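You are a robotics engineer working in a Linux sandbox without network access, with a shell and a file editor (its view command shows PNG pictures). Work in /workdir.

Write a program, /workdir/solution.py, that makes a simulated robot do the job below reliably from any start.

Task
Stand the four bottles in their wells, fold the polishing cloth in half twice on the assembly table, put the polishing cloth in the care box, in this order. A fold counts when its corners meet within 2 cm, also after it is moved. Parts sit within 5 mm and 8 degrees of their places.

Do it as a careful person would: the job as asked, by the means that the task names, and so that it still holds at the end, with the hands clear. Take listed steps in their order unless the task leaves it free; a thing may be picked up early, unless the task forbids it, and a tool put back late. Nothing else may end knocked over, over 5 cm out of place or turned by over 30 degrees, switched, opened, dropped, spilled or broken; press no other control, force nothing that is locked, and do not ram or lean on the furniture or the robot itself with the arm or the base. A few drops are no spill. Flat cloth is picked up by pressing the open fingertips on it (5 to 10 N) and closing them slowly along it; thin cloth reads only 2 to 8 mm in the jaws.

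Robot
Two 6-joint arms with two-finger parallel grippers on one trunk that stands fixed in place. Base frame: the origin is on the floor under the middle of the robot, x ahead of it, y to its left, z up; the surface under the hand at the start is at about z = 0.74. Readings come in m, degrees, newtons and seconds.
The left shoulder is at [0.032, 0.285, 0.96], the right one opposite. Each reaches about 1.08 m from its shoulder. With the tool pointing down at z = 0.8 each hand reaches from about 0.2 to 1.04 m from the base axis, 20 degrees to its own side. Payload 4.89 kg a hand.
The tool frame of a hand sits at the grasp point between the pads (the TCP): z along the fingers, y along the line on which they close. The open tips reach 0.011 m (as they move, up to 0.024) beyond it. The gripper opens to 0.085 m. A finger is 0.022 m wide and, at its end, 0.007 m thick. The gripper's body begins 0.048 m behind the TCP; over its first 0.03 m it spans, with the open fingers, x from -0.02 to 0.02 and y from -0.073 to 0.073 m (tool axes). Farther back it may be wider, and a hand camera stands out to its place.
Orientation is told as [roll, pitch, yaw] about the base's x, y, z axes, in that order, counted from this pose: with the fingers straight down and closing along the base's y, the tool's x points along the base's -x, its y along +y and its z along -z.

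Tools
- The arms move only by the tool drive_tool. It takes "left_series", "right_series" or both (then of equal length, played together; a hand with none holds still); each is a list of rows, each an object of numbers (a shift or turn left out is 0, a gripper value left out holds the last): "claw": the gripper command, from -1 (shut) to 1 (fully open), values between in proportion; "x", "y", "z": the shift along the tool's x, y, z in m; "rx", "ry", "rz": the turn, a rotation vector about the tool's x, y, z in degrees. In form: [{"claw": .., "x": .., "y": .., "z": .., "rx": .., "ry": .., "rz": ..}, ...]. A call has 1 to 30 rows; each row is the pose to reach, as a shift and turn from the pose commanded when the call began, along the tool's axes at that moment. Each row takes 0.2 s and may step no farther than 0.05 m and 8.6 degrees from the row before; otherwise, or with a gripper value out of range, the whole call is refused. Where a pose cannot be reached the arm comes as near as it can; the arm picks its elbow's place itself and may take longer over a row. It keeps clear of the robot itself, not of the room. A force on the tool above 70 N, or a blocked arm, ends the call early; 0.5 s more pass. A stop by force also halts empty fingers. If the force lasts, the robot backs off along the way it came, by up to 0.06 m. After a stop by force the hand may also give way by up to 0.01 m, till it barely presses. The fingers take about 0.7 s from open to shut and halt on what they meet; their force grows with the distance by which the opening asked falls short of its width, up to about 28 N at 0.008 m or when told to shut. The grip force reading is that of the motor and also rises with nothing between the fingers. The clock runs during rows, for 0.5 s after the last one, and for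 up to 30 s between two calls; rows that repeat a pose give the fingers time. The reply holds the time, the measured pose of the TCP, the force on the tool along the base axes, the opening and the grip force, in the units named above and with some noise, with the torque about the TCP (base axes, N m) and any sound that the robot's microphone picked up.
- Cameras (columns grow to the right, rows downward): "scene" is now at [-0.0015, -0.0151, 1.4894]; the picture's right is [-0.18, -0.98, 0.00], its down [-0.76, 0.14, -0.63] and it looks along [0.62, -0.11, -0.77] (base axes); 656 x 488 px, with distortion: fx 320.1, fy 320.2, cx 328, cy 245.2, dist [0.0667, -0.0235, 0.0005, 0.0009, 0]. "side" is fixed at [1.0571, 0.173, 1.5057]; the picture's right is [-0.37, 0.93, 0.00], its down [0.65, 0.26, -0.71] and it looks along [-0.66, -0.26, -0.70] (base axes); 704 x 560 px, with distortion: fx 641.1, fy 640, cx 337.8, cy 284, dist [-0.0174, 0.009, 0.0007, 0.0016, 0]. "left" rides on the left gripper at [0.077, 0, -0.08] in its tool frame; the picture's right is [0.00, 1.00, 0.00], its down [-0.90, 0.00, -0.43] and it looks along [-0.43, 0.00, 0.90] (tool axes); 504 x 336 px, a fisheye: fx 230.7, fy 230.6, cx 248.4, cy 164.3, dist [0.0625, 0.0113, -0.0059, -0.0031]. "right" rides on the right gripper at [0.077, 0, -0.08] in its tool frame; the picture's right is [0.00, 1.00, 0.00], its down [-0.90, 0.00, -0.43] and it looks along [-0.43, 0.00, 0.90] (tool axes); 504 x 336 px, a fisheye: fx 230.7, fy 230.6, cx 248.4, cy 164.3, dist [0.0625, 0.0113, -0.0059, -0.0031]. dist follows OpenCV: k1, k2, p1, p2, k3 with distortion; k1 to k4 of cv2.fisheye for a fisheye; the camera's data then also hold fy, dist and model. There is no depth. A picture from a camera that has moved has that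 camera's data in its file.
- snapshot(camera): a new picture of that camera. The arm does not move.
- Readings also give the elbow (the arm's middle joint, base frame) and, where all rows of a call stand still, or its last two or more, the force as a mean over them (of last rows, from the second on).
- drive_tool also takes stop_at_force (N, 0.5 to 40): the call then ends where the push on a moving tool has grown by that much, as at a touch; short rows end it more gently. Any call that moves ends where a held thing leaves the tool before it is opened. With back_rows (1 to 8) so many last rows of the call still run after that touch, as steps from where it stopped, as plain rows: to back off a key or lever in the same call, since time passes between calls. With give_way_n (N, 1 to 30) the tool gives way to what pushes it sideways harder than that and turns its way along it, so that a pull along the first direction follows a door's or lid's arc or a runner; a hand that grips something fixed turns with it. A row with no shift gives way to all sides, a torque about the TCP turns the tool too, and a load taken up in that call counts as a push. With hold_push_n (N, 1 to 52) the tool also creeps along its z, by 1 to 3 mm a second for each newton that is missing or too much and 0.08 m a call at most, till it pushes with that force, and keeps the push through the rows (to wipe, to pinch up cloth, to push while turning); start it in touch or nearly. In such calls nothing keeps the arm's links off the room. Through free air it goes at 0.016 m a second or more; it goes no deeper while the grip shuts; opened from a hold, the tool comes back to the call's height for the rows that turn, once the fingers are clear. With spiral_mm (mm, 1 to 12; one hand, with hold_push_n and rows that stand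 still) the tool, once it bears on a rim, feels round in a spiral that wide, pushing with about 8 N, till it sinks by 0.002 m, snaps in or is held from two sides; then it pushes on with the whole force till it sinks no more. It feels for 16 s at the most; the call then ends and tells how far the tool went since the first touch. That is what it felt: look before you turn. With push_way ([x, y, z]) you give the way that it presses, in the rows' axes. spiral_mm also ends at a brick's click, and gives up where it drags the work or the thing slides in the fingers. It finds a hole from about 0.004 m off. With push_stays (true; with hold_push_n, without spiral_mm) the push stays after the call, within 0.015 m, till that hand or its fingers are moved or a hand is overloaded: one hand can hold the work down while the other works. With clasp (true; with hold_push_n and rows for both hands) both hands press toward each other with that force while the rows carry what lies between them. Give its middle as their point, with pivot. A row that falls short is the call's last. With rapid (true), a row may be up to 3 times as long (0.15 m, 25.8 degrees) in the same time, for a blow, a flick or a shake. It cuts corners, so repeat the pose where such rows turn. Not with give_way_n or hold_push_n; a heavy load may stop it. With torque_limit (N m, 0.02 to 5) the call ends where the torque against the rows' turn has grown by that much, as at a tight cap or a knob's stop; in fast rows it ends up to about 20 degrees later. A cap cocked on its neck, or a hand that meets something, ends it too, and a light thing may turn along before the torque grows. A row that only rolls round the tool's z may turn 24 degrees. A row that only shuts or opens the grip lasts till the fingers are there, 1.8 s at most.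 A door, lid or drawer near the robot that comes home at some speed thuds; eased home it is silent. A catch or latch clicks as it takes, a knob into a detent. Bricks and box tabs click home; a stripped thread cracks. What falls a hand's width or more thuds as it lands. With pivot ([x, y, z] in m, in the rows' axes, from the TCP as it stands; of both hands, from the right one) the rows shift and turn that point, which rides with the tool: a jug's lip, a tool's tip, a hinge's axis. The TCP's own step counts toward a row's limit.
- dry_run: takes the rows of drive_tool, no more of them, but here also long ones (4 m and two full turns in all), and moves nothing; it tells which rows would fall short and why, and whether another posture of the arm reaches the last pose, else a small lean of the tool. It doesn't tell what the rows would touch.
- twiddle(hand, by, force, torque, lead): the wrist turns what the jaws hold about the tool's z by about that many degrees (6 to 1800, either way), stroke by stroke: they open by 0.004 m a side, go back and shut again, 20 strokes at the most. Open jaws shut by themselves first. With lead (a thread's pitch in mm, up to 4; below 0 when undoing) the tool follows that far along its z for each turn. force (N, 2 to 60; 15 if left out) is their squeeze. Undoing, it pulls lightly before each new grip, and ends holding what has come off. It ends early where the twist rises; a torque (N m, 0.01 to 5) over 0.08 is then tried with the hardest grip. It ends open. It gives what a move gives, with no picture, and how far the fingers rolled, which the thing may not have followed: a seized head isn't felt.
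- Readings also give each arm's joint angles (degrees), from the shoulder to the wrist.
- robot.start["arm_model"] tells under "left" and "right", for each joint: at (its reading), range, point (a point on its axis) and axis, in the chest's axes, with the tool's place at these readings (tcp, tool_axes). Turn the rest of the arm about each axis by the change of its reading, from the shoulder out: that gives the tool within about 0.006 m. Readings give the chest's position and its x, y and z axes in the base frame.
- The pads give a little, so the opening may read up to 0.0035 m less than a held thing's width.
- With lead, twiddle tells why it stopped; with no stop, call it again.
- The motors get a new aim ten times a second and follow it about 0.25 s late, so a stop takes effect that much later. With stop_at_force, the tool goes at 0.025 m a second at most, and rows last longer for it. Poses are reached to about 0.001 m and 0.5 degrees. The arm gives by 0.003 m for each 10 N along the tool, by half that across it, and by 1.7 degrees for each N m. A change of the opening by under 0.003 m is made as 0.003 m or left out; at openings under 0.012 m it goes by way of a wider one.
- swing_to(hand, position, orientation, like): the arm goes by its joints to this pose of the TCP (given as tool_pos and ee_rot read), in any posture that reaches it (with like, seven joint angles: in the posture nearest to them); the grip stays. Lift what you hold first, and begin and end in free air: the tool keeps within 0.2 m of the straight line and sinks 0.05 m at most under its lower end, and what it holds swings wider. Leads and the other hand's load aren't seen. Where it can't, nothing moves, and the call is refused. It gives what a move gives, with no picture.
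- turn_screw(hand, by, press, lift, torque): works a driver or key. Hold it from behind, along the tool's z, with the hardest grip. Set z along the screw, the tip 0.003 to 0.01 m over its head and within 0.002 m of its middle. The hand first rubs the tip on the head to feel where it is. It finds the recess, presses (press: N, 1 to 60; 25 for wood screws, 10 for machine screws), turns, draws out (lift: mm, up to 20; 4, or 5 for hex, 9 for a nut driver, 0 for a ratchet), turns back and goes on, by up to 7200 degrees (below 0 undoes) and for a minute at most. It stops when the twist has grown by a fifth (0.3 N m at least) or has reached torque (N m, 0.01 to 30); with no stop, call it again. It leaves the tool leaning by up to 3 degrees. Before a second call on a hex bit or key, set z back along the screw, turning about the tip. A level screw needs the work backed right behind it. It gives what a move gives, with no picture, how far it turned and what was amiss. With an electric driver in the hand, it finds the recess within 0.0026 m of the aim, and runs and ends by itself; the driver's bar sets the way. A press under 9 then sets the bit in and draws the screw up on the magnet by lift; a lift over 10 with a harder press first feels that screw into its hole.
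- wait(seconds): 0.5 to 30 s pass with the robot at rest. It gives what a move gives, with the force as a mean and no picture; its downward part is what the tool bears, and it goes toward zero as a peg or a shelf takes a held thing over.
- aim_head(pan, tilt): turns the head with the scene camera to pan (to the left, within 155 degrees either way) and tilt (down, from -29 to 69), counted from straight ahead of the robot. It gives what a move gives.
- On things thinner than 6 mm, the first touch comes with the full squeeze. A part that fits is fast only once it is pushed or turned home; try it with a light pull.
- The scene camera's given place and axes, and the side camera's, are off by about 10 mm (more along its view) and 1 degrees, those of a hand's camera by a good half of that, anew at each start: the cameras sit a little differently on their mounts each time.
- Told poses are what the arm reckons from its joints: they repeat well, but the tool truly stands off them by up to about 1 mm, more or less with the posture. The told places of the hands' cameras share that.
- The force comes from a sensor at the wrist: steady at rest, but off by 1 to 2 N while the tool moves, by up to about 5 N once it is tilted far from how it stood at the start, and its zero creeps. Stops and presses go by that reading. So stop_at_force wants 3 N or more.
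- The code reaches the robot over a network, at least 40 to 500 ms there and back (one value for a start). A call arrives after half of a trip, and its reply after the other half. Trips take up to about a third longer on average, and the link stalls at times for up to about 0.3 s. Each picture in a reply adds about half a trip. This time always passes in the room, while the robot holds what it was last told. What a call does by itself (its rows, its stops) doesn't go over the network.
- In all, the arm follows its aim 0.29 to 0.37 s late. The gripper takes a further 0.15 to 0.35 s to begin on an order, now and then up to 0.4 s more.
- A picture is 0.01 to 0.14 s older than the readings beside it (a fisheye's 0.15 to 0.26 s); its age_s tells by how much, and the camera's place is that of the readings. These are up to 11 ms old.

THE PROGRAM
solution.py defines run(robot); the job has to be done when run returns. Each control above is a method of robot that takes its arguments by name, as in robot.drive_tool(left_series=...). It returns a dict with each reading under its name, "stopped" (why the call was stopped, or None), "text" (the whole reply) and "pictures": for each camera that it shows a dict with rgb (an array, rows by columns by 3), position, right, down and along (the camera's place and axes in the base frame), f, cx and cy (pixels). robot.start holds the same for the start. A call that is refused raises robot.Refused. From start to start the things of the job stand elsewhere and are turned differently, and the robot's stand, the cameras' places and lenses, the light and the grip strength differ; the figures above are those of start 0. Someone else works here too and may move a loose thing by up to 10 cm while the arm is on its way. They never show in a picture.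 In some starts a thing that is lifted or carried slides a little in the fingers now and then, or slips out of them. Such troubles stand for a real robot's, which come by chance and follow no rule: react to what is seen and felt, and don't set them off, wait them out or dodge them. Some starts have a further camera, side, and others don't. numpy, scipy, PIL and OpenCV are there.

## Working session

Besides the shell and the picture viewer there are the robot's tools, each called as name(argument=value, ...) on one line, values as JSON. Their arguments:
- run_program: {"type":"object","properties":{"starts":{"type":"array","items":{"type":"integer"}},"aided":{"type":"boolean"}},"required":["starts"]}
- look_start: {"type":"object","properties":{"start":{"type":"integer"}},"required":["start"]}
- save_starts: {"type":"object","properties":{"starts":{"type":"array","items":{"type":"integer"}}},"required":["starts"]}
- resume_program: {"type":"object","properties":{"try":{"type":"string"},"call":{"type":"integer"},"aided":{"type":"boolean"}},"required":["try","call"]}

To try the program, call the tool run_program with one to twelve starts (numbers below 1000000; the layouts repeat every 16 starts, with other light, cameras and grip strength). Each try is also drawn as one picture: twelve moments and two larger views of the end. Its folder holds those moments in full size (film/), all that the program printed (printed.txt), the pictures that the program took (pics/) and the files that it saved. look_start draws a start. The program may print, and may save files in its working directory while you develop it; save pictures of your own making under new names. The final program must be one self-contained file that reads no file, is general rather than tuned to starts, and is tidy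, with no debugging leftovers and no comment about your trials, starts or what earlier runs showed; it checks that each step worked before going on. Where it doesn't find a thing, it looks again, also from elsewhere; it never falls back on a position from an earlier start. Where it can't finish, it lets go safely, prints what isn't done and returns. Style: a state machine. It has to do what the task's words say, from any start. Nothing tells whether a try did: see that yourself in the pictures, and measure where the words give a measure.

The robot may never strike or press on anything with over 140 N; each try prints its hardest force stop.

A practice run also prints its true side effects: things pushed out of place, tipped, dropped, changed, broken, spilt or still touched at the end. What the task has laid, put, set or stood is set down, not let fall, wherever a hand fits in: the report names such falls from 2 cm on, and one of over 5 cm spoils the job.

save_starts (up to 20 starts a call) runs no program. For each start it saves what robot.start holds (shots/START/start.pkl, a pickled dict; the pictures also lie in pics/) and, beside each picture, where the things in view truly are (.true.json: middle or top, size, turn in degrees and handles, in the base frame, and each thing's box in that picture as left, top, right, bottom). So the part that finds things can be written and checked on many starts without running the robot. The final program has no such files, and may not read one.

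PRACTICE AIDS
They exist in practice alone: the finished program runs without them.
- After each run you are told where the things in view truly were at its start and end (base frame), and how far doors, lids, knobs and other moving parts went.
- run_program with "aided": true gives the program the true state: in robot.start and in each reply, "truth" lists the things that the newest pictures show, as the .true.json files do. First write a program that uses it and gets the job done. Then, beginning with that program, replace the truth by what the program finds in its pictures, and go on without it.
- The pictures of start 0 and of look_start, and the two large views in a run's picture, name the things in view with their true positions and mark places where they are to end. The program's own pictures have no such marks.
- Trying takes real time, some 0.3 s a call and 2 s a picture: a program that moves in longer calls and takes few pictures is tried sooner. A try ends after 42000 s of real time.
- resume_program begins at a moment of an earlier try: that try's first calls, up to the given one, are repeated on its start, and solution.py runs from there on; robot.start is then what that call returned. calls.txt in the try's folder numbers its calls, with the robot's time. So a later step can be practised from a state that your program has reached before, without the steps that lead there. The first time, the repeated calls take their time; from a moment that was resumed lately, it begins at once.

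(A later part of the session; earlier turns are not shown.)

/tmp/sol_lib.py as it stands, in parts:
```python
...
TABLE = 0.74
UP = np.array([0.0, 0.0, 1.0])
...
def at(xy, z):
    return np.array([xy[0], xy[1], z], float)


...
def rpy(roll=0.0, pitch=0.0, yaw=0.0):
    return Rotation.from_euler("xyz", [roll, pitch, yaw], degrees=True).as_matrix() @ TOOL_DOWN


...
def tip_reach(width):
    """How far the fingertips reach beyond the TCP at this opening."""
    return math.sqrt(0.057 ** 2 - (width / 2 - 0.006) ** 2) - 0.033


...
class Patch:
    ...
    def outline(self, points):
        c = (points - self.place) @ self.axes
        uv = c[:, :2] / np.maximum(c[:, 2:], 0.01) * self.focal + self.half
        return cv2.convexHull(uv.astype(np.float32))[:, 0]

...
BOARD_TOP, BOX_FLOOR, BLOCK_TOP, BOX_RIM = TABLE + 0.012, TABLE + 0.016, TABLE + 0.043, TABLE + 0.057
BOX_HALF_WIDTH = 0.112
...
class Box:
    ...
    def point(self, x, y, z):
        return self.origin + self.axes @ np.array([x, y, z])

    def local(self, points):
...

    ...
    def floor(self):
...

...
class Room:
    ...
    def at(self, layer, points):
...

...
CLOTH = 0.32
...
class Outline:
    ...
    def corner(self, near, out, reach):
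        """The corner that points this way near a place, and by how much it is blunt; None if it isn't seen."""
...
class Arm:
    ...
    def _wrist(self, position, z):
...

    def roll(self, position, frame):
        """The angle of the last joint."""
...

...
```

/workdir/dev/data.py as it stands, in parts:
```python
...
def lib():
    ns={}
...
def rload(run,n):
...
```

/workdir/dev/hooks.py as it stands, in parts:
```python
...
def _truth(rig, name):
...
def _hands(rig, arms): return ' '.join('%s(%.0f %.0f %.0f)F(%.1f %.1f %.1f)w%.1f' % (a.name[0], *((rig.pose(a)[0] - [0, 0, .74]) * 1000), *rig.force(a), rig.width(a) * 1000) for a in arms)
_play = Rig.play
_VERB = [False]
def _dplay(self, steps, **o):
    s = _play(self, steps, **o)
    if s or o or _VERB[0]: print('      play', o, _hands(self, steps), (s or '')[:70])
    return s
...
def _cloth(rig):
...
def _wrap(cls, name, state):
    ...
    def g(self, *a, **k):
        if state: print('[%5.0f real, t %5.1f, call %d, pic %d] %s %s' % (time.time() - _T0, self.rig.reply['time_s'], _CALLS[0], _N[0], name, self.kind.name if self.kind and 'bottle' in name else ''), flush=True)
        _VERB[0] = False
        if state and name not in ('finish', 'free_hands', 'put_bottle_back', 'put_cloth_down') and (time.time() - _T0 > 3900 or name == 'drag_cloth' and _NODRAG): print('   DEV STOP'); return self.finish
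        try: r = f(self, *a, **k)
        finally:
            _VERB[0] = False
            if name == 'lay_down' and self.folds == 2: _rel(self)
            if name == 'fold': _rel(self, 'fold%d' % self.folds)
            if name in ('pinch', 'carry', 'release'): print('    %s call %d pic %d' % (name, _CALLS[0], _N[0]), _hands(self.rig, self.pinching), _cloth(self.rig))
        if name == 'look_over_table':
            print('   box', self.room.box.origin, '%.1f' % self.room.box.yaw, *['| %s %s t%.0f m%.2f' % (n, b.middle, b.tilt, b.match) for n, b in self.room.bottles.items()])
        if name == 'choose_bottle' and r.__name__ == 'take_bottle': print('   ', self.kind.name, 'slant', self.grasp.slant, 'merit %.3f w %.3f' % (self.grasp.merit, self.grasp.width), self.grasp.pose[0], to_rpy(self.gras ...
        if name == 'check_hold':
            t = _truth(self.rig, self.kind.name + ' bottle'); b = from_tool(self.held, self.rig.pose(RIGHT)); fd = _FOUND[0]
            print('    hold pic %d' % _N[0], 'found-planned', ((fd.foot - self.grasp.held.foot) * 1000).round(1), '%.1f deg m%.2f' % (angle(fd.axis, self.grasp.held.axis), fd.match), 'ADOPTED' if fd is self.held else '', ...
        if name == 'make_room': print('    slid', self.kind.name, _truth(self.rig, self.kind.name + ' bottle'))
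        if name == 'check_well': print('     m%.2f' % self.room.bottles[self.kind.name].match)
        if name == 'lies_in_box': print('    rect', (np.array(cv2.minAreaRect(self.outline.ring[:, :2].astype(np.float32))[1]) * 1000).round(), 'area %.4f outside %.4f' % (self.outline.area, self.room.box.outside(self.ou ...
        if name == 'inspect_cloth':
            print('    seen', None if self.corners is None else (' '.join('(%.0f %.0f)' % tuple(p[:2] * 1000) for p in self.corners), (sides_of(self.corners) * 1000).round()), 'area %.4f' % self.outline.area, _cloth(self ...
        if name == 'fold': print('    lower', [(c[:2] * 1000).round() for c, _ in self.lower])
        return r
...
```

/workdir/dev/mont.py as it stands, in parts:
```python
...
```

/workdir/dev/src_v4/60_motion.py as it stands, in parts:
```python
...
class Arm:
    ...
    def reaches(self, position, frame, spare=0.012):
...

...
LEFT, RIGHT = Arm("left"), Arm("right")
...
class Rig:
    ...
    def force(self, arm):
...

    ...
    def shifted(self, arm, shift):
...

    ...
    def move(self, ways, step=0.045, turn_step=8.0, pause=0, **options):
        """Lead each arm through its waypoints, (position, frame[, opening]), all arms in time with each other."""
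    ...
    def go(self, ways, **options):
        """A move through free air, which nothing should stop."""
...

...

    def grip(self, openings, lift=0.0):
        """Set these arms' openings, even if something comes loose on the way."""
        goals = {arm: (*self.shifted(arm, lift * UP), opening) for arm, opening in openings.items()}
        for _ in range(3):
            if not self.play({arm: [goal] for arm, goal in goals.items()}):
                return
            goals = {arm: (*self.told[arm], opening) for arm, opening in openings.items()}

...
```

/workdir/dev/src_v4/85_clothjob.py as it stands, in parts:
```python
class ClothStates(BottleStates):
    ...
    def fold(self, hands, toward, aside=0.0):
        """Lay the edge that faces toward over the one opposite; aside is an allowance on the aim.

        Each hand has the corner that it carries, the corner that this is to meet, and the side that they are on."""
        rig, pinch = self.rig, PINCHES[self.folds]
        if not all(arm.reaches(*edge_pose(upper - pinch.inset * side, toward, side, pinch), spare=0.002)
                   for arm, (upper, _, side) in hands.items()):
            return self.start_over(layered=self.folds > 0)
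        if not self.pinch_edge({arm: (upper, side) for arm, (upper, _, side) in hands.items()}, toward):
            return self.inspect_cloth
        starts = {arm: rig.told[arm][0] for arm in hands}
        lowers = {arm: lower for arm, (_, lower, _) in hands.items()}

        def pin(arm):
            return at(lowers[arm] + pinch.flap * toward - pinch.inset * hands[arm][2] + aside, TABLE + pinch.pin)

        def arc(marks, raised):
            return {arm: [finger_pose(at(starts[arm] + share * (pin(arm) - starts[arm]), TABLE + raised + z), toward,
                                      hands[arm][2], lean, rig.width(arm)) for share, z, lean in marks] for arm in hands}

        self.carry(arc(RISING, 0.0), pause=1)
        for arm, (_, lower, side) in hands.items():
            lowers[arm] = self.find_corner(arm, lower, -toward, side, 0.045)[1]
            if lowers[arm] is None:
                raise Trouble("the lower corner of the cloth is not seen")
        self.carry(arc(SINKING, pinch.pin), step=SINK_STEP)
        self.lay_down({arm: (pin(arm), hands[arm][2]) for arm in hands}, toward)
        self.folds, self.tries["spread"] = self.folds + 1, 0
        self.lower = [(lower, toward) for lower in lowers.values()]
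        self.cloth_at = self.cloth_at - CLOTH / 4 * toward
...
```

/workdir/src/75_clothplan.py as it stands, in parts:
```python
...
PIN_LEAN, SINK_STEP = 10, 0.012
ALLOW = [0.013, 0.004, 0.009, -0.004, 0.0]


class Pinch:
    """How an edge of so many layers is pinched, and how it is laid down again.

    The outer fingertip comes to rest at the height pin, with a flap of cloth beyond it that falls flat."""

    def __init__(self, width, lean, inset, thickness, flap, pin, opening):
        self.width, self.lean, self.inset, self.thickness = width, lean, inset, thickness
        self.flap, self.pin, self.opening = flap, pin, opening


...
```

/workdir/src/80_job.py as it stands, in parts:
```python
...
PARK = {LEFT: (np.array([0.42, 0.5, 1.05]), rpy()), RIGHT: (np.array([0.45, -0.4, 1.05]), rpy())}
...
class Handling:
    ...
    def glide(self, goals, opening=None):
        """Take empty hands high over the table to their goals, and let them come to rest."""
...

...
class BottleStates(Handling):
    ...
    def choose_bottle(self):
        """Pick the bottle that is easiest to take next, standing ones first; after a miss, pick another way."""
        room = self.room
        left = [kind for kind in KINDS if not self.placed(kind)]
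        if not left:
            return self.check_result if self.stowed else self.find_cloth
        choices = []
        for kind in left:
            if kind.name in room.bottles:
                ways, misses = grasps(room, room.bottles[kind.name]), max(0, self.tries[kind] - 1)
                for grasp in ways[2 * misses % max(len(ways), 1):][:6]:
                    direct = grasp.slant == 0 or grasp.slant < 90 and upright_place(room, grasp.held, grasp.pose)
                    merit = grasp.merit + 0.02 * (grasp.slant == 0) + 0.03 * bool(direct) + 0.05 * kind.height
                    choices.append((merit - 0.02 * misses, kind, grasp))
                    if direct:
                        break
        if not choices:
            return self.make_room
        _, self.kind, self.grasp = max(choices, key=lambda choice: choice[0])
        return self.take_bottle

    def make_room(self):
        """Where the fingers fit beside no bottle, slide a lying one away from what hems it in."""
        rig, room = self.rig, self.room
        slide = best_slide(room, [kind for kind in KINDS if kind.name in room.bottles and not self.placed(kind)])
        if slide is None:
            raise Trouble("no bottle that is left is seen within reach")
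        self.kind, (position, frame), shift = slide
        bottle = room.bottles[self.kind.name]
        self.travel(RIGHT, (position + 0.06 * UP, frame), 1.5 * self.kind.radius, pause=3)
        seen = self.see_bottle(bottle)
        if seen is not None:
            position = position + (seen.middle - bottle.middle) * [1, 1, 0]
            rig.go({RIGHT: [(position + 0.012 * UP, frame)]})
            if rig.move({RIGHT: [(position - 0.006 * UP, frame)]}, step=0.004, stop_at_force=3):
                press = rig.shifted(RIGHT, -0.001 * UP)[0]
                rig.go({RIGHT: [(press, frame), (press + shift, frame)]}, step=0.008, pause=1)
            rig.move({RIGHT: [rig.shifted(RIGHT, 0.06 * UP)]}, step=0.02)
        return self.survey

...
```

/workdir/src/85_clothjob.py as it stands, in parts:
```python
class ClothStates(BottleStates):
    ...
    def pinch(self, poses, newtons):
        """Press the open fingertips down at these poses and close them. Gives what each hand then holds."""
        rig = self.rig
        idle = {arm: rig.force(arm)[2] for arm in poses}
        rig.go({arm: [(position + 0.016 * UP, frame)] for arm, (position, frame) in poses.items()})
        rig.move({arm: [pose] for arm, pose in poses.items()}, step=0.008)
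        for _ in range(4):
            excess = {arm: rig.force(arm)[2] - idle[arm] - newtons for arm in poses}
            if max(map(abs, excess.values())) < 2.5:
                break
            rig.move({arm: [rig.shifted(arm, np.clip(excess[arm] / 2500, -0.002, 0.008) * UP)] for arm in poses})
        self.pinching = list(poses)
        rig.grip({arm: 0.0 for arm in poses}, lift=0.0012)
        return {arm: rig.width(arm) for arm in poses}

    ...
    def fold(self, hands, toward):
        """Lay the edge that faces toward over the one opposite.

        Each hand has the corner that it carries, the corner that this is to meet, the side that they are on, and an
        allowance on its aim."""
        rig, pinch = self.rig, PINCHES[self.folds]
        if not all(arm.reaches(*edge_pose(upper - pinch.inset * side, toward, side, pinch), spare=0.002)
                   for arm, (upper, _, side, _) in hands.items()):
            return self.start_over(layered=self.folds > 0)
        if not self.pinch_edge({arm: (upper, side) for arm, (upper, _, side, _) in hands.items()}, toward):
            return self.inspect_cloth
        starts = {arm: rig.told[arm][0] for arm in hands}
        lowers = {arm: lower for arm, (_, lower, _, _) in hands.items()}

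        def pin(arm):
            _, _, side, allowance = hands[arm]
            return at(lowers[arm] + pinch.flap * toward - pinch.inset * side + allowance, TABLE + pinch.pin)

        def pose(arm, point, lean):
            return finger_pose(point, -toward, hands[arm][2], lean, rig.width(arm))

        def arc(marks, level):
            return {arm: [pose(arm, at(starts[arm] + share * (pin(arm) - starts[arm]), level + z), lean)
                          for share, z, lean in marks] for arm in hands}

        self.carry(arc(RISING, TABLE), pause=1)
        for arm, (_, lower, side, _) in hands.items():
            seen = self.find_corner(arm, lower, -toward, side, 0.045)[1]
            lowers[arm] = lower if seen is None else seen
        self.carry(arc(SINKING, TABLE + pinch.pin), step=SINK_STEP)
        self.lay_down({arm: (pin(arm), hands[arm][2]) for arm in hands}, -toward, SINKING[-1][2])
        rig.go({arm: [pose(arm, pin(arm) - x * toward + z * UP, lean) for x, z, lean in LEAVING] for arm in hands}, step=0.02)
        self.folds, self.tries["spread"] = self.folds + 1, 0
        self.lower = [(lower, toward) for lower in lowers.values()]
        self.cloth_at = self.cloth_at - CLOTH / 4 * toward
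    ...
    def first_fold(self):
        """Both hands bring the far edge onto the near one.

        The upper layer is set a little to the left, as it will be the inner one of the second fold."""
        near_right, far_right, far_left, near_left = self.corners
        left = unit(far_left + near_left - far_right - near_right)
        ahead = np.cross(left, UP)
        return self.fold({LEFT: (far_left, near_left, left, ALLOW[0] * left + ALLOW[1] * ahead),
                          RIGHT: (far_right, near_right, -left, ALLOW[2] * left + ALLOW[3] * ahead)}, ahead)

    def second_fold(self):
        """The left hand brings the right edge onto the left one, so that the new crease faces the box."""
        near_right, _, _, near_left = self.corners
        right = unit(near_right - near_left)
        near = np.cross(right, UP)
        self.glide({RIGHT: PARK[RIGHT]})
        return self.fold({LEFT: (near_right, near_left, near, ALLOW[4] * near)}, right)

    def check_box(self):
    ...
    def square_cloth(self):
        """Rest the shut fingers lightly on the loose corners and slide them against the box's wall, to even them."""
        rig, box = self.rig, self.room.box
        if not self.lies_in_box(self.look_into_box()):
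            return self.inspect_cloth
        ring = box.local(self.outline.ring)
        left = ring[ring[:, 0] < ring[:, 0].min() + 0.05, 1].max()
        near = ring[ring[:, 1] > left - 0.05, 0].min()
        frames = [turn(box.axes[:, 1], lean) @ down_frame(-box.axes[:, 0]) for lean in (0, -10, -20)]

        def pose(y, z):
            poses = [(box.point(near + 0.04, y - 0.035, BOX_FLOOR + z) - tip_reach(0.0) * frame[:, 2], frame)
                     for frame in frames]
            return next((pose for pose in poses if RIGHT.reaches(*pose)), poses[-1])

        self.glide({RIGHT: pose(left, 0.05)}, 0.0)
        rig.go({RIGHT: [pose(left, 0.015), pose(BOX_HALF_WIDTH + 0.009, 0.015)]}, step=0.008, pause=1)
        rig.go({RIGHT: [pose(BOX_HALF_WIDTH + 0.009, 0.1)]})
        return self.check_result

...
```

```bash
cd /workdir; python3 - <<'E'
p='src/75_clothplan.py'; s=open(p).read()
s=s.replace('''ALLOW = [0.013, 0.004, 0.009, -0.004, 0.0]
''','''# Allowances on each hand's aim in the first and the second fold: ahead and leftward.
AIMS = [{LEFT: (0.001, 0.008), RIGHT: (-0.002, 0.005)}, {LEFT: (-0.004, 0.005)}]
''')
s=s.replace('''    The outer fingertip comes to rest at the height pin, with a flap of cloth beyond it that falls flat."""''','''    The fingers close from this width, inset from the corner. The leading fingertip later comes to rest at the height
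    pin, with a flap of cloth beyond it that falls flat as the fingers open."""''')
open(p,'w').write(s)
p='src/85_clothjob.py'; s=open(p).read()
s=s.replace('''        Each hand has the corner that it carries, the corner that this is to meet, the side that they are on, and an
        allowance on its aim."""''','''        Each hand has the corner that it carries, the corner that this is to meet, and the side that they are on."""''')
s=s.replace("for arm, (upper, _, side, _) in","for arm, (upper, _, side) in").replace("for arm, (_, lower, _, _) in","for arm, (_, lower, _) in").replace("for arm, (_, lower, side, _) in","for arm, (_, lower, side) in")
s=s.replace('''            _, _, side, allowance = hands[arm]
            return at(lowers[arm] + pinch.flap * toward - pinch.inset * side + allowance, TABLE + pinch.pin)
''','''            aim = lowers[arm] + at(AIMS[self.folds][arm], 0.0)
            return at(aim + pinch.flap * toward - pinch.inset * hands[arm][2], TABLE + pinch.pin)
''')
s=s.replace('''        ahead = np.cross(left, UP)
        return self.fold({LEFT: (far_left, near_left, left, ALLOW[0] * left + ALLOW[1] * ahead),
                          RIGHT: (far_right, near_right, -left, ALLOW[2] * left + ALLOW[3] * ahead)}, ahead)
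''','''        return self.fold({LEFT: (far_left, near_left, left), RIGHT: (far_right, near_right, -left)}, np.cross(left, UP))
''')
s=s.replace('''        near = np.cross(right, UP)
        self.glide({RIGHT: PARK[RIGHT]})
        return self.fold({LEFT: (near_right, near_left, near, ALLOW[4] * near)}, right)
''','''        self.glide({RIGHT: PARK[RIGHT]})
        return self.fold({LEFT: (near_right, near_left, np.cross(right, UP))}, right)
''')
s=s.replace('''        for _ in range(4):
            excess = {arm: rig.force(arm)[2] - idle[arm] - newtons for arm in poses}
            if max(map(abs, excess.values())) < 2.5:
                break
            rig.move({arm: [rig.shifted(arm, np.clip(excess[arm] / 2500, -0.002, 0.008) * UP)] for arm in poses})
        self.pinching''','''        rig.press({arm: idle[arm] + newtons for arm in poses})
        self.pinching''')
a=s.index('        def pose(y, z):'); b=s.index('        return self.check_result\n\n    def check_result')
s=s[:a]+'''        def pose(x, y, z):
            poses = [(box.point(x, y, BOX_FLOOR + z) - tip_reach(0.0) * frame[:, 2], frame) for frame in frames]
            return next((pose for pose in poses if RIGHT.reaches(*pose)), poses[-1])

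        strokes = [((near + 0.04, left - 0.035), (near + 0.04, BOX_HALF_WIDTH - 0.026)),
                   ((box.local(self.outline.middle)[0], BOX_HALF_WIDTH - CLOTH / 4 - 0.004), box.local(box.floor)[:2])]
        self.glide({RIGHT: pose(*strokes[0][0], 0.05)}, 0.0)
        for start, end in strokes:
            rig.go({RIGHT: [pose(*start, 0.05)]})
            rig.go({RIGHT: [pose(*start, 0.015), pose(*end, 0.015)]}, step=0.008, pause=1)
            rig.go({RIGHT: [pose(*end, 0.05)]})
'''+s[b:]
s=s.replace('''"""Rest the shut fingers lightly on the loose corners and slide them against the box's wall, to even them."""''','''"""Slide the cloth's loose corners against the box's wall, to even them; then slide it to the middle of the floor."""''')
open(p,'w').write(s)
p='src/60_motion.py'; s=open(p).read()
s=s.replace('''    def grip(self''','''    def press(self, forces):
        """Raise or lower hands that touch something till each reads about this upward force."""
        for _ in range(4):
            excess = {arm: self.force(arm)[2] - force for arm, force in forces.items()}
            if max(map(abs, excess.values())) < 2.5:
                break
            self.move({arm: [self.shifted(arm, np.clip(excess[arm] / 2500, -0.002, 0.008) * UP)] for arm in forces})

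    def grip(self''')
open(p,'w').write(s)
p='src/80_job.py'; s=open(p).read()
s=s.replace('''            if rig.move({RIGHT: [(position - 0.006 * UP, frame)]}, step=0.004, stop_at_force=3):
                press = rig.shifted(RIGHT, -0.001 * UP)[0]
                rig.go({RIGHT: [(press, frame), (press + shift, frame)]}, step=0.008, pause=1)
''','''            idle = rig.force(RIGHT)[2]
            if rig.move({RIGHT: [(position - 0.006 * UP, frame)]}, step=0.004, stop_at_force=3):
                rig.press({RIGHT: idle + 7.0})
                rig.go({RIGHT: [rig.shifted(RIGHT, shift)]}, step=0.008, pause=1)
''')
open(p,'w').write(s)
p='dev/hooks.py'; s=open(p).read()
s=s.replace('''    if s or o or _VERB[0]: print(''','''    if _SQ[0]: print('      sq', _hands(self, steps), _cloth(self), (_truth(self, 'polishing cloth') or {}).get('centre'), (_truth(self, 'care box') or {}).get('top'))
    if s or o or _VERB[0]: print(''').replace("_VERB = [False]","_VERB = [False]; _SQ = [False]").replace("        try: r = f(self","        if state: _SQ[0] = name == 'square_cloth'\n        try: r = f(self")
open(p,'w').write(s)
E
dev/build.sh dev/hooks.py
```

```text
2338 solution.py
```

run_program(starts=[42,35], aided=true)

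```text
start 42: the program ran to its end; ended at 394 s after 213 calls; force stops 2, the hardest at 341 N; side effects: none; picture: runs/064_start42/film.png
truly, at the start (base frame, m): sealer bottle middle [0.49, -0.268, 0.806], turned -116.0 degrees; cleaner bottle middle [0.829, -0.2, 0.765], turned -88.0 degrees; polish bottle middle [0.561, -0.127, 0.757], turned -1.0 degrees; filler bottle middle [0.434, -0.159, 0.754], turned 180.0 degrees; polishing cloth middle [0.625, -0.009, 0.765], its own corners [[0.7, 0.051, 0.744], [0.635, -0.032, 0.742], [0.55, 0.086, 0.744], [0.711, -0.079, 0.751]], 21% lying open; assembly table top [0.76, -0.24, 0.74], turned -90.0 degrees; care box top [0.534, -0.435, 0.756], turned -90.0 degrees; care box middle [0.57, -0.435, 0.774], turned -90.0 degrees; care kit board middle [0.57, -0.38, 0.746], turned -90.0 degrees
truly, at the end (base frame, m): sealer bottle middle [0.686, -0.352, 0.81], turned -87.0 degrees; cleaner bottle middle [0.686, -0.411, 0.818], turned -117.0 degrees; polish bottle middle [0.687, -0.47, 0.803], turned -58.0 degrees; filler bottle middle [0.687, -0.521, 0.797], turned 119.0 degrees; polishing cloth middle [0.528, -0.435, 0.769], its own corners [[0.458, -0.351, 0.776], [0.47, -0.346, 0.759], [0.474, -0.346, 0.765], [0.468, -0.35, 0.77]], 27% lying open; assembly table top [0.76, -0.24, 0.74], turned -90.0 degrees; care box top [0.534, -0.435, 0.756], turned -90.0 degrees; care kit board middle [0.57, -0.38, 0.746], turned -90.0 degrees; care box middle [0.57, -0.435, 0.774], turned -90.0 degrees
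 28) (478 130 3) (481 133 8) (473 126 13) open 0.25 top 0.781
    carry call 198 pic 61 r(539 -464 83)F(-1.4 -0.4 -0.3)w9.5 CLOTH (460 -367 39) (469 -360 19) (473 -358 24) (467 -366 30) open 0.21 top 0.834
    carry call 199 pic 61 r(538 -474 64)F(0.2 -0.1 0.7)w9.5 CLOTH (461 -367 39) (469 -360 19) (473 -358 24) (467 -366 30) open 0.22 top 0.815
  ==  c0-c1 [-8. -7. 20.] c3-c1 [-2. -6. 11.] c2-c1 [4. 2. 5.] max 15 CLOTH (461 -367 39) (469 -360 19) (473 -358 24) (467 -366 30) open 0.27 top 0.796
[ 2443 real, t 374.9, call 201, pic 61] square_cloth 
      sq r(605 -435 235)F(-0.4 0.3 0.8)w85.1 CLOTH (461 -367 39) (469 -360 19) (473 -358 24) (467 -366 30) open 0.27 top 0.797 [0.538, -0.444, 0.77] [0.534, -0.435, 0.756]
    rect [163. 168.] area 0.0259 outside -0.0250 True
  == box c0-c1 [-8. -7. 20.] c3-c1 [-2. -6. 11.] c2-c1 [4. 2. 5.] max 15 CLOTH (461 -367 39) (469 -360 19) (473 -358 24) (467 -366 30) open 0.27 top 0.797
      sq r(496 -393 89)F(0.2 -0.3 1.1)w0.0 CLOTH (461 -367 39) (469 -360 19) (473 -358 24) (467 -366 30) open 0.27 top 0.797 [0.538, -0.444, 0.77] [0.534, -0.435, 0.756]
      sq r(496 -393 89)F(0.2 -0.3 1.1)w0.0 CLOTH (461 -367 39) (469 -360 19) (473 -358 24) (467 -366 30) open 0.27 top 0.797 [0.538, -0.444, 0.77] [0.534, -0.435, 0.756]
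      sq r(496 -349 55)F(0.1 -3.0 2.9)w0.0 CLOTH (462 -326 35) (471 -325 19) (475 -325 25) (468 -327 29) open 0.27 top 0.796 [0.533, -0.408, 0.769] [0.534, -0.435, 0.756]
      sq r(496 -348 89)F(0.4 0.0 0.0)w0.0 CLOTH (462 -326 35) (471 -325 19) (475 -325 25) (469 -327 29) open 0.27 top 0.796 [0.533, -0.409, 0.769] [0.534, -0.435, 0.756]
      sq r(538 -407 89)F(0.0 0.2 0.2)w0.0 CLOTH (462 -326 35) (471 -325 19) (475 -325 25) (469 -327 29) open 0.27 top 0.796 [0.533, -0.409, 0.769] [0.534, -0.435, 0.756]
      sq r(533 -435 54)F(0.4 1.8 2.4)w0.0 CLOTH (459 -350 37) (470 -346 19) (474 -346 25) (468 -350 30) open 0.27 top 0.792 [0.528, -0.435, 0.769] [0.534, -0.435, 0.756]
      sq r(532 -435 89)F(-0.1 -0.2 0.2)w0.0 CLOTH (458 -351 36) (470 -346 19) (474 -346 25) (468 -350 30) open 0.27 top 0.793 [0.528, -0.435, 0.769] [0.534, -0.435, 0.756]
[ 2569 real, t 388.3, call 209, pic 62] check_result 
    rect [163. 170.] area 0.0262 outside -0.0200 True
  == box c0-c1 [-12.  -5.  17.] c3-c1 [-2. -4. 11.] c2-c1 [4. 0. 6.] max 17 CLOTH (458 -351 36) (470 -346 19) (474 -346 25) (468 -350 30) open 0.27 top 0.793
[ 2578 real, t 390.4, call 211, pic 63] finish 
[ 2578 real, t 390.4, call 211, pic 63] free_hands 
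Done.

start 35: the program ran to its end; ended at 334 s after 192 calls; force stops 0; side effects: none; picture: runs/064_start35/film.png
truly, at the start (base frame, m): sealer bottle middle [0.524, -0.226, 0.806], turned -12.0 degrees; cleaner bottle middle [0.93, -0.192, 0.765], turned -91.0 degrees; polish bottle middle [0.69, -0.176, 0.799], turned 175.0 degrees; filler bottle middle [0.545, -0.106, 0.754], turned -176.0 degrees; polishing cloth middle [0.75, 0.028, 0.765], its own corners [[0.809, 0.103, 0.744], [0.765, 0.008, 0.742], [0.655, 0.104, 0.744], [0.849, -0.022, 0.751]], 21% lying open; assembly table top [0.86, -0.19, 0.74], turned -90.0 degrees; care box top [0.634, -0.385, 0.756], turned -90.0 degrees; care kit board middle [0.67, -0.33, 0.746], turned -90.0 degrees; care box middle [0.67, -0.385, 0.774], turned -90.0 degrees
truly, at the end (base frame, m): sealer bottle middle [0.786, -0.301, 0.81], turned -2.0 degrees; cleaner bottle middle [0.787, -0.361, 0.818], turned -161.0 degrees; polish bottle middle [0.787, -0.42, 0.803], turned 135.0 degrees; filler bottle middle [0.787, -0.469, 0.797], turned -151.0 degrees; polishing cloth middle [0.627, -0.381, 0.769], its own corners [[0.556, -0.294, 0.776], [0.571, -0.294, 0.759], [0.574, -0.294, 0.765], [0.568, -0.294, 0.77]], 27% lying open; assembly table top [0.86, -0.19, 0.74], turned -90.0 degrees; care box top [0.634, -0.384, 0.756], turned -90.0 degrees; care kit board middle [0.67, -0.33, 0.746], turned -90.0 degrees; care box middle [0.67, -0.384, 0.774], turned -90.0 degrees
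) (541 182 8) (534 176 14) open 0.24 top 0.783
    carry call 177 pic 54 r(641 -413 84)F(-2.1 -0.6 1.8)w10.9 CLOTH (559 -320 36) (569 -323 19) (572 -321 24) (567 -322 30) open 0.20 top 0.837
    carry call 178 pic 54 r(642 -424 66)F(-0.8 0.3 1.9)w10.9 CLOTH (560 -320 36) (569 -323 19) (572 -321 24) (567 -323 29) open 0.22 top 0.818
  ==  c0-c1 [-12.  -1.  17.] c3-c1 [-2.  0. 11.] c2-c1 [3. 2. 5.] max 15 CLOTH (557 -324 36) (569 -323 19) (572 -321 24) (567 -323 30) open 0.27 top 0.792
[ 2096 real, t 313.5, call 180, pic 54] square_cloth 
      sq r(708 -385 238)F(-1.6 -0.4 -0.1)w85.1 CLOTH (557 -324 36) (569 -323 19) (572 -321 24) (567 -323 30) open 0.27 top 0.792 [0.642, -0.399, 0.769] [0.634, -0.384, 0.756]
    rect [171. 162.] area 0.0258 outside -0.0205 True
  == box c0-c1 [-12.  -1.  17.] c3-c1 [-2.  0. 11.] c2-c1 [3. 2. 5.] max 15 CLOTH (557 -324 36) (569 -323 19) (572 -321 24) (567 -323 30) open 0.27 top 0.792
      sq r(596 -355 91)F(-1.1 0.8 0.5)w0.0 CLOTH (557 -324 36) (569 -323 19) (572 -321 24) (567 -323 30) open 0.27 top 0.792 [0.642, -0.399, 0.769] [0.634, -0.384, 0.756]
      sq r(596 -355 91)F(-1.1 0.8 0.5)w0.0 CLOTH (557 -324 36) (569 -323 19) (572 -321 24) (567 -323 30) open 0.27 top 0.792 [0.642, -0.399, 0.769] [0.634, -0.384, 0.756]
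      sq r(596 -299 56)F(-0.7 -1.5 2.2)w0.0 CLOTH (559 -275 38) (572 -275 19) (576 -274 25) (570 -274 30) open 0.26 top 0.791 [0.634, -0.354, 0.769] [0.634, -0.384, 0.756]
      sq r(596 -299 91)F(-0.3 0.9 0.6)w0.0 CLOTH (559 -275 38) (572 -275 19) (576 -275 24) (570 -275 30) open 0.27 top 0.790 [0.634, -0.355, 0.769] [0.634, -0.384, 0.756]
      sq r(643 -357 91)F(-0.9 0.9 0.3)w0.0 CLOTH (559 -275 38) (572 -275 19) (576 -275 24) (570 -275 30) open 0.27 top 0.790 [0.634, -0.355, 0.769] [0.634, -0.384, 0.756]
      sq r(636 -385 56)F(-0.8 1.5 2.1)w0.0 CLOTH (556 -294 36) (571 -294 19) (574 -294 25) (568 -294 30) open 0.27 top 0.791 [0.627, -0.381, 0.769] [0.634, -0.384, 0.756]
      sq r(636 -385 90)F(-1.4 0.6 0.0)w0.0 CLOTH (556 -294 36) (571 -294 19) (574 -294 25) (568 -294 30) open 0.27 top 0.791 [0.627, -0.381, 0.769] [0.634, -0.384, 0.756]
[ 2205 real, t 328.1, call 188, pic 55] check_result 
    rect [160. 173.] area 0.0262 outside -0.0170 True
  == box c0-c1 [-15.   0.  17.] c3-c1 [-3.  0. 11.] c2-c1 [3. 0. 6.] max 18 CLOTH (556 -294 36) (571 -294 19) (574 -294 25) (568 -294 30) open 0.27 top 0.791
[ 2212 real, t 330.3, call 190, pic 56] finish 
[ 2212 real, t 330.3, call 190, pic 56] free_hands 
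Done.
```

```bash
cd /workdir; cut -c1-250 runs/064_start42/printed.txt | grep -v "      sq" | head -120
```

```text
[    0 real, t   0.0, call 0, pic 0] calibrate 
[   27 real, t   6.5, call 4, pic 2] survey 
   box [ 0.6856 -0.4356  0.    ] -0.0 | cleaner [ 0.8289 -0.1998  0.7659] t90 m0.94 | sealer [ 0.4896 -0.2683  0.8048] t0 m0.75 | polish [ 0.5611 -0.1272  0.756 ] t90 m0.75 | filler [ 0.4331 -0.1591  0.7521] t90 m0.85
[   58 real, t  12.2, call 10, pic 5] choose_bottle 
    sealer slant 0 merit 0.041 w 0.063 [ 0.4896 -0.2683  0.8213] [ 0.  0. 60.]
[   61 real, t  12.2, call 10, pic 5] take_bottle sealer
      play {'stop_at_force': 5} r(490 -269 81)F(0.6 -0.4 0.5)w63.3 
    hold pic 7 found-planned [-2.7  0.   2.7] 0.0 deg m0.77  w 0.0400 ('err', array([-0.9, -0.6, -1.6]), 0, 0.1)
[  141 real, t  31.6, call 17, pic 7] insert_bottle sealer
    hold pic 8 found-planned [-2.5  0.   2.5] 0.0 deg m0.80  w 0.0400 ('err', array([ 0.3, -1.1, -1.8]), 0, 0.1)
      play {'stop_at_force': 5} r(686 -353 85)F(0.7 0.2 1.1)w40.0 stopped in row 9 (right hand): the force on the tool changed by as muc
[  200 real, t  42.8, call 25, pic 9] check_well 
     m0.90
[  202 real, t  42.8, call 26, pic 10] choose_bottle sealer
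    filler slant 50 merit 0.041 w 0.050 [ 0.4331 -0.1453  0.7685] [ 0. 40. 90.]
[  205 real, t  42.8, call 26, pic 10] take_bottle filler
      play {'stop_at_force': 5} r(433 -145 29)F(-1.9 -1.4 0.2)w50.1 
    hold pic 12 found-planned [ 0.9 -0.  -0.4] 0.0 deg m0.81  w 0.0283 ('err', array([ 0.2,  0.3, -2.3]), 90, 89.9)
[  259 real, t  55.8, call 33, pic 12] set_bottle_down filler
    hold pic 13 found-planned [ 1.2 -0.  -0.7] 0.0 deg m1.00  w 0.0283 ('err', array([1.8, 0. , 0.4]), 0, 0.1)
      play {'stop_at_force': 3} r(459 -128 55)F(2.5 -0.2 -0.2)w28.3 stopped in row 5 (right hand): the force on the tool changed by as muc
[  324 real, t  67.6, call 39, pic 13] choose_bottle filler
    filler slant 0 merit 0.041 w 0.050 [ 0.475 -0.125  0.798] [-0.  0. 75.]
[  327 real, t  67.6, call 39, pic 13] take_bottle filler
      play {'stop_at_force': 5} r(473 -126 58)F(0.3 0.2 0.4)w50.4 
    hold pic 15 found-planned [ 0.7  0.  -2.4] 2.4 deg m0.93  w 0.0288 ('err', array([-0.7,  0. , -0.3]), 0, 0.1)
[  389 real, t  82.7, call 46, pic 15] insert_bottle filler
    hold pic 16 found-planned [ 1.5 -0.  -2.5] 1.8 deg m0.81  w 0.0288 ('err', array([-0.1, -0.7, -0.1]), 0, 0.1)
      play {'stop_at_force': 5} r(687 -521 74)F(0.2 0.2 1.3)w28.8 stopped in row 9 (right hand): the force on the tool changed by as muc
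[  460 real, t  96.1, call 54, pic 17] check_well 
     m0.68
[  461 real, t  96.1, call 55, pic 18] choose_bottle filler
    polish slant 50 merit 0.040 w 0.056 [ 0.5611 -0.1264  0.7681] [ 0. 40. 90.]
[  465 real, t  96.1, call 55, pic 18] take_bottle polish
      play {'stop_at_force': 5} r(561 -127 27)F(-2.2 -0.8 0.5)w56.0 
    hold pic 20 found-planned [0.8 0.  0.1] 0.0 deg m0.97  w 0.0333 ('err', array([ 0.2, -0.5, -2.4]), 90, 90.0)
[  558 real, t 111.4, call 62, pic 20] set_bottle_down polish
    hold pic 21 found-planned [0.6 0.  0. ] 0.0 deg m1.00  w 0.0333 ('err', array([2. , 1.2, 0.5]), 0, 0.1)
      play {'stop_at_force': 3} r(565 -106 48)F(2.9 -0.2 0.5)w33.3 stopped in row 5 (right hand): the force on the tool changed by as muc
[  620 real, t 123.0, call 68, pic 21] choose_bottle polish
    polish slant 0 merit 0.041 w 0.056 [ 0.575 -0.1    0.798] [ 0. -0. 75.]
[  622 real, t 123.0, call 68, pic 21] take_bottle polish
      play {'stop_at_force': 5} r(573 -102 58)F(0.4 0.1 0.5)w56.0 
    hold pic 23 found-planned [-1.6  0.   0. ] 2.0 deg m0.95  w 0.0333 ('err', array([-0.3, -1.6,  0.4]), 0, 0.2)
[  682 real, t 136.2, call 75, pic 23] insert_bottle polish
    hold pic 24 found-planned [-1.2  0.   0.1] 1.5 deg m0.95  w 0.0333 ('err', array([-0.7, -0.9,  0.6]), 0, 0.2)
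      play {'stop_at_force': 5} r(687 -471 74)F(-0.1 0.7 1.5)w33.3 stopped in row 9 (right hand): the force on the tool changed by as muc
[  745 real, t 148.8, call 83, pic 25] check_well 
     m0.78
[  747 real, t 148.8, call 84, pic 26] choose_bottle polish
    cleaner slant 65 merit 0.034 w 0.072 [ 0.8293 -0.1998  0.7669] [ 0. 25.  2.]
[  749 real, t 148.8, call 84, pic 26] take_bottle cleaner
      play {'stop_at_force': 5} r(828 -199 27)F(-0.6 0.2 0.9)w72.0 
    hold pic 28 found-planned [-3.1  0.   3.3] 3.1 deg m0.98  w 0.0479 ('err', array([-2.1, -0.2,  0.6]), 90, 90.2)
[  797 real, t 162.1, call 91, pic 28] set_bottle_down cleaner
    hold pic 29 found-planned [-3.   0.   2.4] 0.0 deg m0.96  w 0.0479 ('err', array([ 0. ,  0.6, -1.1]), 0, 0.4)
      play {'stop_at_force': 3} r(673 -249 73)F(-1.7 -2.2 -0.1)w47.9 stopped in row 5 (right hand): the force on the tool changed by as muc
      play {} r(746 -275 53)F(58.7 -32.5 11.6)w72.0 stopped in row 1 (right hand): the force on the tool passed its limit 
      play {} r(757 -275 45)F(48.6 -5.3 -2.9)w83.7 stopped in row 1 (right hand): the force on the tool passed its limit 
[  907 real, t 182.7, call 99, pic 29] choose_bottle cleaner
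    cleaner slant 0 merit 0.041 w 0.072 [ 0.675 -0.25   0.838] [-0. -0. 60.]
[  907 real, t 182.7, call 99, pic 29] take_bottle cleaner
[  929 real, t 189.5, call 101, pic 30] survey 
      play {} r(561 -163 267)F(-0.3 0.3 0.2)w85.1 the right hand fell short
survey: the right hand fell short
[  939 real, t 192.6, call 102, pic 30] recover 
[  939 real, t 192.6, call 102, pic 30] free_hands 
[  944 real, t 193.7, call 103, pic 30] survey 
   box [ 0.6857 -0.4353  0.    ] -0.0 | cleaner [ 0.7798 -0.2606  0.7661] t90 m0.92 | sealer [ 0.6855 -0.352   0.811 ] t0 m0.85 | polish [ 0.6866 -0.4693  0.8053] t0 m0.70 | filler [ 0.6863 -0.5208  0.7966] t0 m0.74
[  974 real, t 198.9, call 109, pic 33] choose_bottle cleaner
    cleaner slant 57 merit 0.031 w 0.072 [ 0.7849 -0.2499  0.7669] [  -0.   33. -116.]
[  980 real, t 198.9, call 109, pic 33] take_bottle cleaner
      play {'stop_at_force': 5} r(786 -248 26)F(2.1 0.1 0.5)w72.0 
    hold pic 35 found-planned [-1.9  0.   1.1] 0.0 deg m0.78  w 0.0484 ('err', array([0.1, 1.9, 1. ]), 90, 90.3)
[ 1083 real, t 223.6, call 116, pic 35] set_bottle_down cleaner
    hold pic 36 found-planned [-2.4  0.   0.1] 0.0 deg m0.93  w 0.0484 ('err', array([-1. ,  0.8, -1. ]), 0, 0.1)
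      play {'stop_at_force': 3} r(676 -248 61)F(-2.0 -1.6 -0.1)w48.4 stopped in row 5 (right hand): the force on the tool changed by as muc
[ 1153 real, t 235.5, call 122, pic 36] choose_bottle cleaner
    cleaner slant 0 merit 0.041 w 0.072 [ 0.675 -0.25   0.838] [ 0.  0. 60.]
[ 1153 real, t 235.5, call 122, pic 36] take_bottle cleaner
      play {'stop_at_force': 5} r(675 -250 98)F(0.2 0.2 0.4)w72.5 
    hold pic 38 found-planned [-1.7  0.   2.4] 0.5 deg m0.80  w 0.0487 ('err', array([-0.6, -0.4,  0.5]), 0, 0.1)
[ 1206 real, t 250.1, call 129, pic 38] insert_bottle cleaner
    hold pic 39 found-planned [-1.6  0.   3.3] 0.0 deg m0.65  w 0.0487 ('err', array([-0.5, -0.9,  0.8]), 0, 0.4)
      play {'stop_at_force': 5} r(686 -413 103)F(0.2 0.1 -1.5)w48.7 stopped in row 9 (right hand): the force on the tool changed by as muc
[ 1266 real, t 263.8, call 137, pic 40] check_well 
     m0.75
[ 1268 real, t 263.8, call 138, pic 41] choose_bottle cleaner
[ 1268 real, t 263.8, call 138, pic 41] find_cloth 
[ 1281 real, t 267.3, call 141, pic 43] inspect_cloth 
    seen None area 0.0175 CLOTH (700 51 4) (635 -32 2) (550 86 4) (711 -79 11) open 0.21 top 0.821
[ 1295 real, t 270.9, call 144, pic 45] spread_cloth 
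    pinch call 150 pic 47 l(556 70 24)F(-0.6 -2.1 9.1)w3.1 r(694 -66 24)F(-1.9 -0.6 9.6)w2.8 CLOTH (700 51 3) (636 -32 2) (551 89 7) (712 -77 12) open 0.19 top 0.822
    carry call 151 pic 47 l(377 91 349)F(0.3 -0.5 -0.1)w3.1 r(374 -102 349)F(0.2 0.0 0.1)w2.8 CLOTH (287 -122 74) (342 121 80) (376 111 331) (374 -121 336) open 0.16 top 1.111
      play {'stop_at_force': 3} l(376 121 348)F(-0.3 -0.8 0.0)w3.1 r(375 -132 350)F(0.2 0.4 0.0)w2.8 stopped in row 9 (right hand): the force on the tool changed by as muc
    carry call 153 pic 47 l(730 121 33)F(-0.5 -1.4 0.1)w3.1 r(729 -132 31)F(-0.3 0.6 -0.2)w2.8 CLOTH (462 -169 3) (461 153 3) (730 140 16) (729 -151 17) open 0.82 top 0.796
    release call 155 pic 47  CLOTH (461 -169 3) (461 152 3) (775 155 3) (768 -161 3) open 1.00 top 0.749
[ 1524 real, t 291.1, call 155, pic 47] inspect_cloth 
    seen ('(463 -166) (767 -160) (777 158) (460 154)', array([304., 318., 317., 320.])) area 0.0980 CLOTH (461 -169 3) (461 152 3) (775 155 3) (768 -161 3) open 1.00 top 0.749
[ 1536 real, t 293.7, call 158, pic 49] first_fold 
    pinch call 165 pic 51 l(763 110 26)F(-0.6 -0.6 8.7)w4.5 r(759 -115 26)F(-0.2 1.2 10.5)w4.5 CLOTH (469 -161 3) (481 160 3) (772 149 19) (765 -152 10) open 0.95 top 0.765
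    carry call 166 pic 51 l(622 113 141)F(-0.1 -1.1 0.2)w3.9 r(619 -115 140)F(0.9 1.4 -0.6)w3.9 CLOTH (469 -161 3) (481 160 3) (630 156 134) (631 -152 125) open 0.57 top 0.877
    carry call 169 pic 53 l(500 121 34)F(-0.4 -1.6 0.4)w3.9 r(485 -108 33)F(1.6 0.8 -0.4)w3.9 CLOTH (469 -161 3) (481 160 3) (508 157 38) (503 -144 25) open 0.52 top 0.778
  == fold1 c2-c1 [4. 3. 7.] c3-c0 [ 2. 14. 14.] max 14 CLOTH (465 -160 3) (480 160 3) (484 163 10) (467 -146 17) open 0.52 top 0.760
    lower [array([481., 161.]), array([ 470., -160.])]
[ 1846 real, t 317.3, call 171, pic 53] inspect_cloth 
    seen ('(468 -157) (624 -151) (643 164) (485 166)', array([156., 316., 157., 323.])) area 0.0504 CLOTH (465 -160 3) (480 160 3) (484 163 10) (467 -146 17) open 0.52 top 0.760
[ 1858 real, t 319.4, call 174, pic 55] second_fold 
    pinch call 181 pic 56 l(530 -139 27)F(0.3 1.4 10.9)w6.4 CLOTH (485 -170 19) (478 142 3) (481 145 10) (473 -147 40) open 0.49 top 0.780
    carry call 182 pic 56 l(534 -5 141)F(0.1 -1.6 0.2)w6.4 CLOTH (485 -34 147) (478 142 3) (481 146 10) (479 23 143) open 0.31 top 0.887
    carry call 184 pic 57 l(536 114 45)F(-0.2 -2.2 0.7)w5.9 CLOTH (489 95 65) (478 142 3) (481 146 10) (478 136 34) open 0.27 top 0.805
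  == fold2 c0-c1 [-4. -5. 20.] c3-c1 [-5. -3. 10.] c2-c1 [3. 4. 5.] max 11 CLOTH (474 137 23) (478 142 3) (481 146 8) (473 139 13) open 0.28 top 0.778
    lower [array([481., 149.])]
[ 2112 real, t 343.3, call 186, pic 57] inspect_cloth 
    seen ('(468 -9) (630 -6) (638 148) (473 146)', array([162., 154., 165., 155.])) area 0.0255 CLOTH (474 137 23) (478 142 3) (481 146 8) (473 139 13) open 0.28 top 0.778
[ 2130 real, t 347.4, call 189, pic 59] check_box 
[ 2151 real, t 354.6, call 192, pic 60] stow_cloth 
    pinch call 197 pic 61 r(553 5 31)F(0.7 0.9 15.1)w15.1 CLOTH (475 121 28) (478 130 3) (481 133 8) (473 126 13) open 0.25 top 0.781
    carry call 198 pic 61 r(539 -464 83)F(-1.4 -0.4 -0.3)w9.5 CLOTH (460 -367 39) (469 -360 19) (473 -358 24) (467 -366 30) open 0.21 top 0.834
    carry call 199 pic 61 r(538 -474 64)F(0.2 -0.1 0.7)w9.5 CLOTH (461 -367 39) (469 -360 19) (473 -358 24) (467 -366 30) open 0.22 top 0.815
```

```bash
cd /workdir; python3 - <<'E'
import sys; sys.path.insert(0,'/workdir/dev')
from data import *
S=lib()
for n in (27,28,29,30,31,34,35,36,37):
    h,p,t,l,F,T=rload('064_start42',n)
    pos,fr=np.array(l['right_tool_pos']),S.rpy(*l['right_ee_rot'])
    c,a,k=S.RIGHT._wrist(pos,fr[:,2])
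    print(n,l['time_s'],pos,l['right_ee_rot'],l['right_joint angles'],'elbow',l['right_elbow'],'z',fr[:,2],'z.across %.2f'%(fr[:,2]@a),'link',k,'roll %.0f'%S.RIGHT.roll(pos,fr))
E
sed -n 90,104p runs/064_start42/calls.txt; ls runs/064_start42/film; grep -A1 "passed its limit" runs/064_start42/printed.txt | cut -c1-600
```

```text
27 154.1 [ 0.828  -0.1985  0.8403] [0.1, 25.2, 2.2] [5.9, 73.7, 0.0, 13.0, 61.5, 88.3, 3.4] elbow [0.4651, -0.371, 1.0789] z [-0.4255 -0.0146 -0.9048] z.across 0.03 link [ 0.8997  0.1005 -0.4248] roll 4
28 162.1 [ 0.8274 -0.1982  0.8016] [0.1, 25.2, 2.2] [5.9, 73.2, 0.0, 19.7, 67.8, 88.3, 3.4] elbow [0.4638, -0.371, 1.0827] z [-0.4255 -0.0146 -0.9048] z.across 0.03 link [ 0.8997  0.1008 -0.4247] roll 4
29 170.7 [ 0.6735 -0.2485  0.8394] [-0.6, -64.7, -57.4] [23.0, 46.6, 0.0, 103.7, 168.5, 153.3, 69.6] elbow [0.341, -0.2931, 1.2519] z [ 0.4782 -0.7672 -0.4273] z.across -0.89 link [0.8763 0.3846 0.2901] roll 71
30 189.5 [ 0.6791 -0.2416  0.932 ] [1.8, 4.6, 59.6] [5.1, 26.8, 0.0, 87.1, 109.7, 92.7, -54.3] elbow [0.251, -0.396, 1.339] z [-0.0677 -0.0532 -0.9963] z.across -0.05 link [ 0.9924  0.0994 -0.0727] roll -54
31 194.8 [ 0.552  -0.175   0.9962] [0.0, 22.0, 0.0] [10.6, 20.1, 0.0, 84.9, 83.3, 86.0, 9.8] elbow [0.2021, -0.386, 1.3591] z [-0.3746  0.     -0.9272] z.across 0.07 link [ 0.9119  0.1808 -0.3684] roll 10
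34 215.7 [ 0.7847 -0.2487  0.8408] [-0.2, 33.3, -115.5] [-7.2, 39.4, 0.0, 93.1, 143.9, 58.5, 111.5] elbow [0.3292, -0.4471, 1.288] z [ 0.2332  0.497  -0.8358] z.across 0.52 link [ 0.9724 -0.1118  0.2048] roll 112
35 223.6 [ 0.7852 -0.2474  0.8019] [-0.3, 33.3, -115.5] [-7.1, 43.2, 0.0, 93.5, 148.2, 58.5, 111.6] elbow [0.349, -0.449, 1.2701] z [ 0.2316  0.4978 -0.8358] z.across 0.52 link [ 0.9728 -0.11    0.2041] roll 112
36 229.3 [ 0.6748 -0.2484  0.8271] [0.2, -57.0, -75.4] [21.7, 44.0, 0.0, 93.4, 127.1, 146.4, 102.5] elbow [0.332, -0.3039, 1.266] z [ 0.2148 -0.8107 -0.5446] z.across -0.83 link [ 0.9075  0.3717 -0.1955] roll 104
37 241.7 [ 0.6743 -0.2506  0.9262] [0.1, 0.1, 59.7] [3.3, 24.3, 0.0, 92.9, 117.1, 90.0, -56.4] elbow [0.2338, -0.4031, 1.3469] z [-0.0024 -0.0006 -1.    ] z.across -0.00 link [ 0.9976  0.0686 -0.0024] roll -56
90 162.1 s drive_tool
91 162.1 s snapshot
92 170.7 s drive_tool
93 170.8 s snapshot
94 173.4 s drive_tool
95 175.2 s drive_tool
96 178.0 s drive_tool
97 179.3 s drive_tool
98 180.9 s drive_tool
99 182.7 s drive_tool
100 189.5 s drive_tool
101 189.5 s snapshot
102 192.6 s drive_tool
103 193.7 s wait
104 194.8 s drive_tool
00_0s.png
01_23s.png
02_50s.png
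03_68s.png
04_87s.png
05_116s.png
06_140s.png
07_181s.png
08_229s.png
09_271s.png
10_339s.png
11_394s.png
      play {} r(746 -275 53)F(58.7 -32.5 11.6)w72.0 stopped in row 1 (right hand): the force on the tool passed its limit 
      play {} r(757 -275 45)F(48.6 -5.3 -2.9)w83.7 stopped in row 1 (right hand): the force on the tool passed its limit 
[  907 real, t 182.7, call 99, pic 29] choose_bottle cleaner
```

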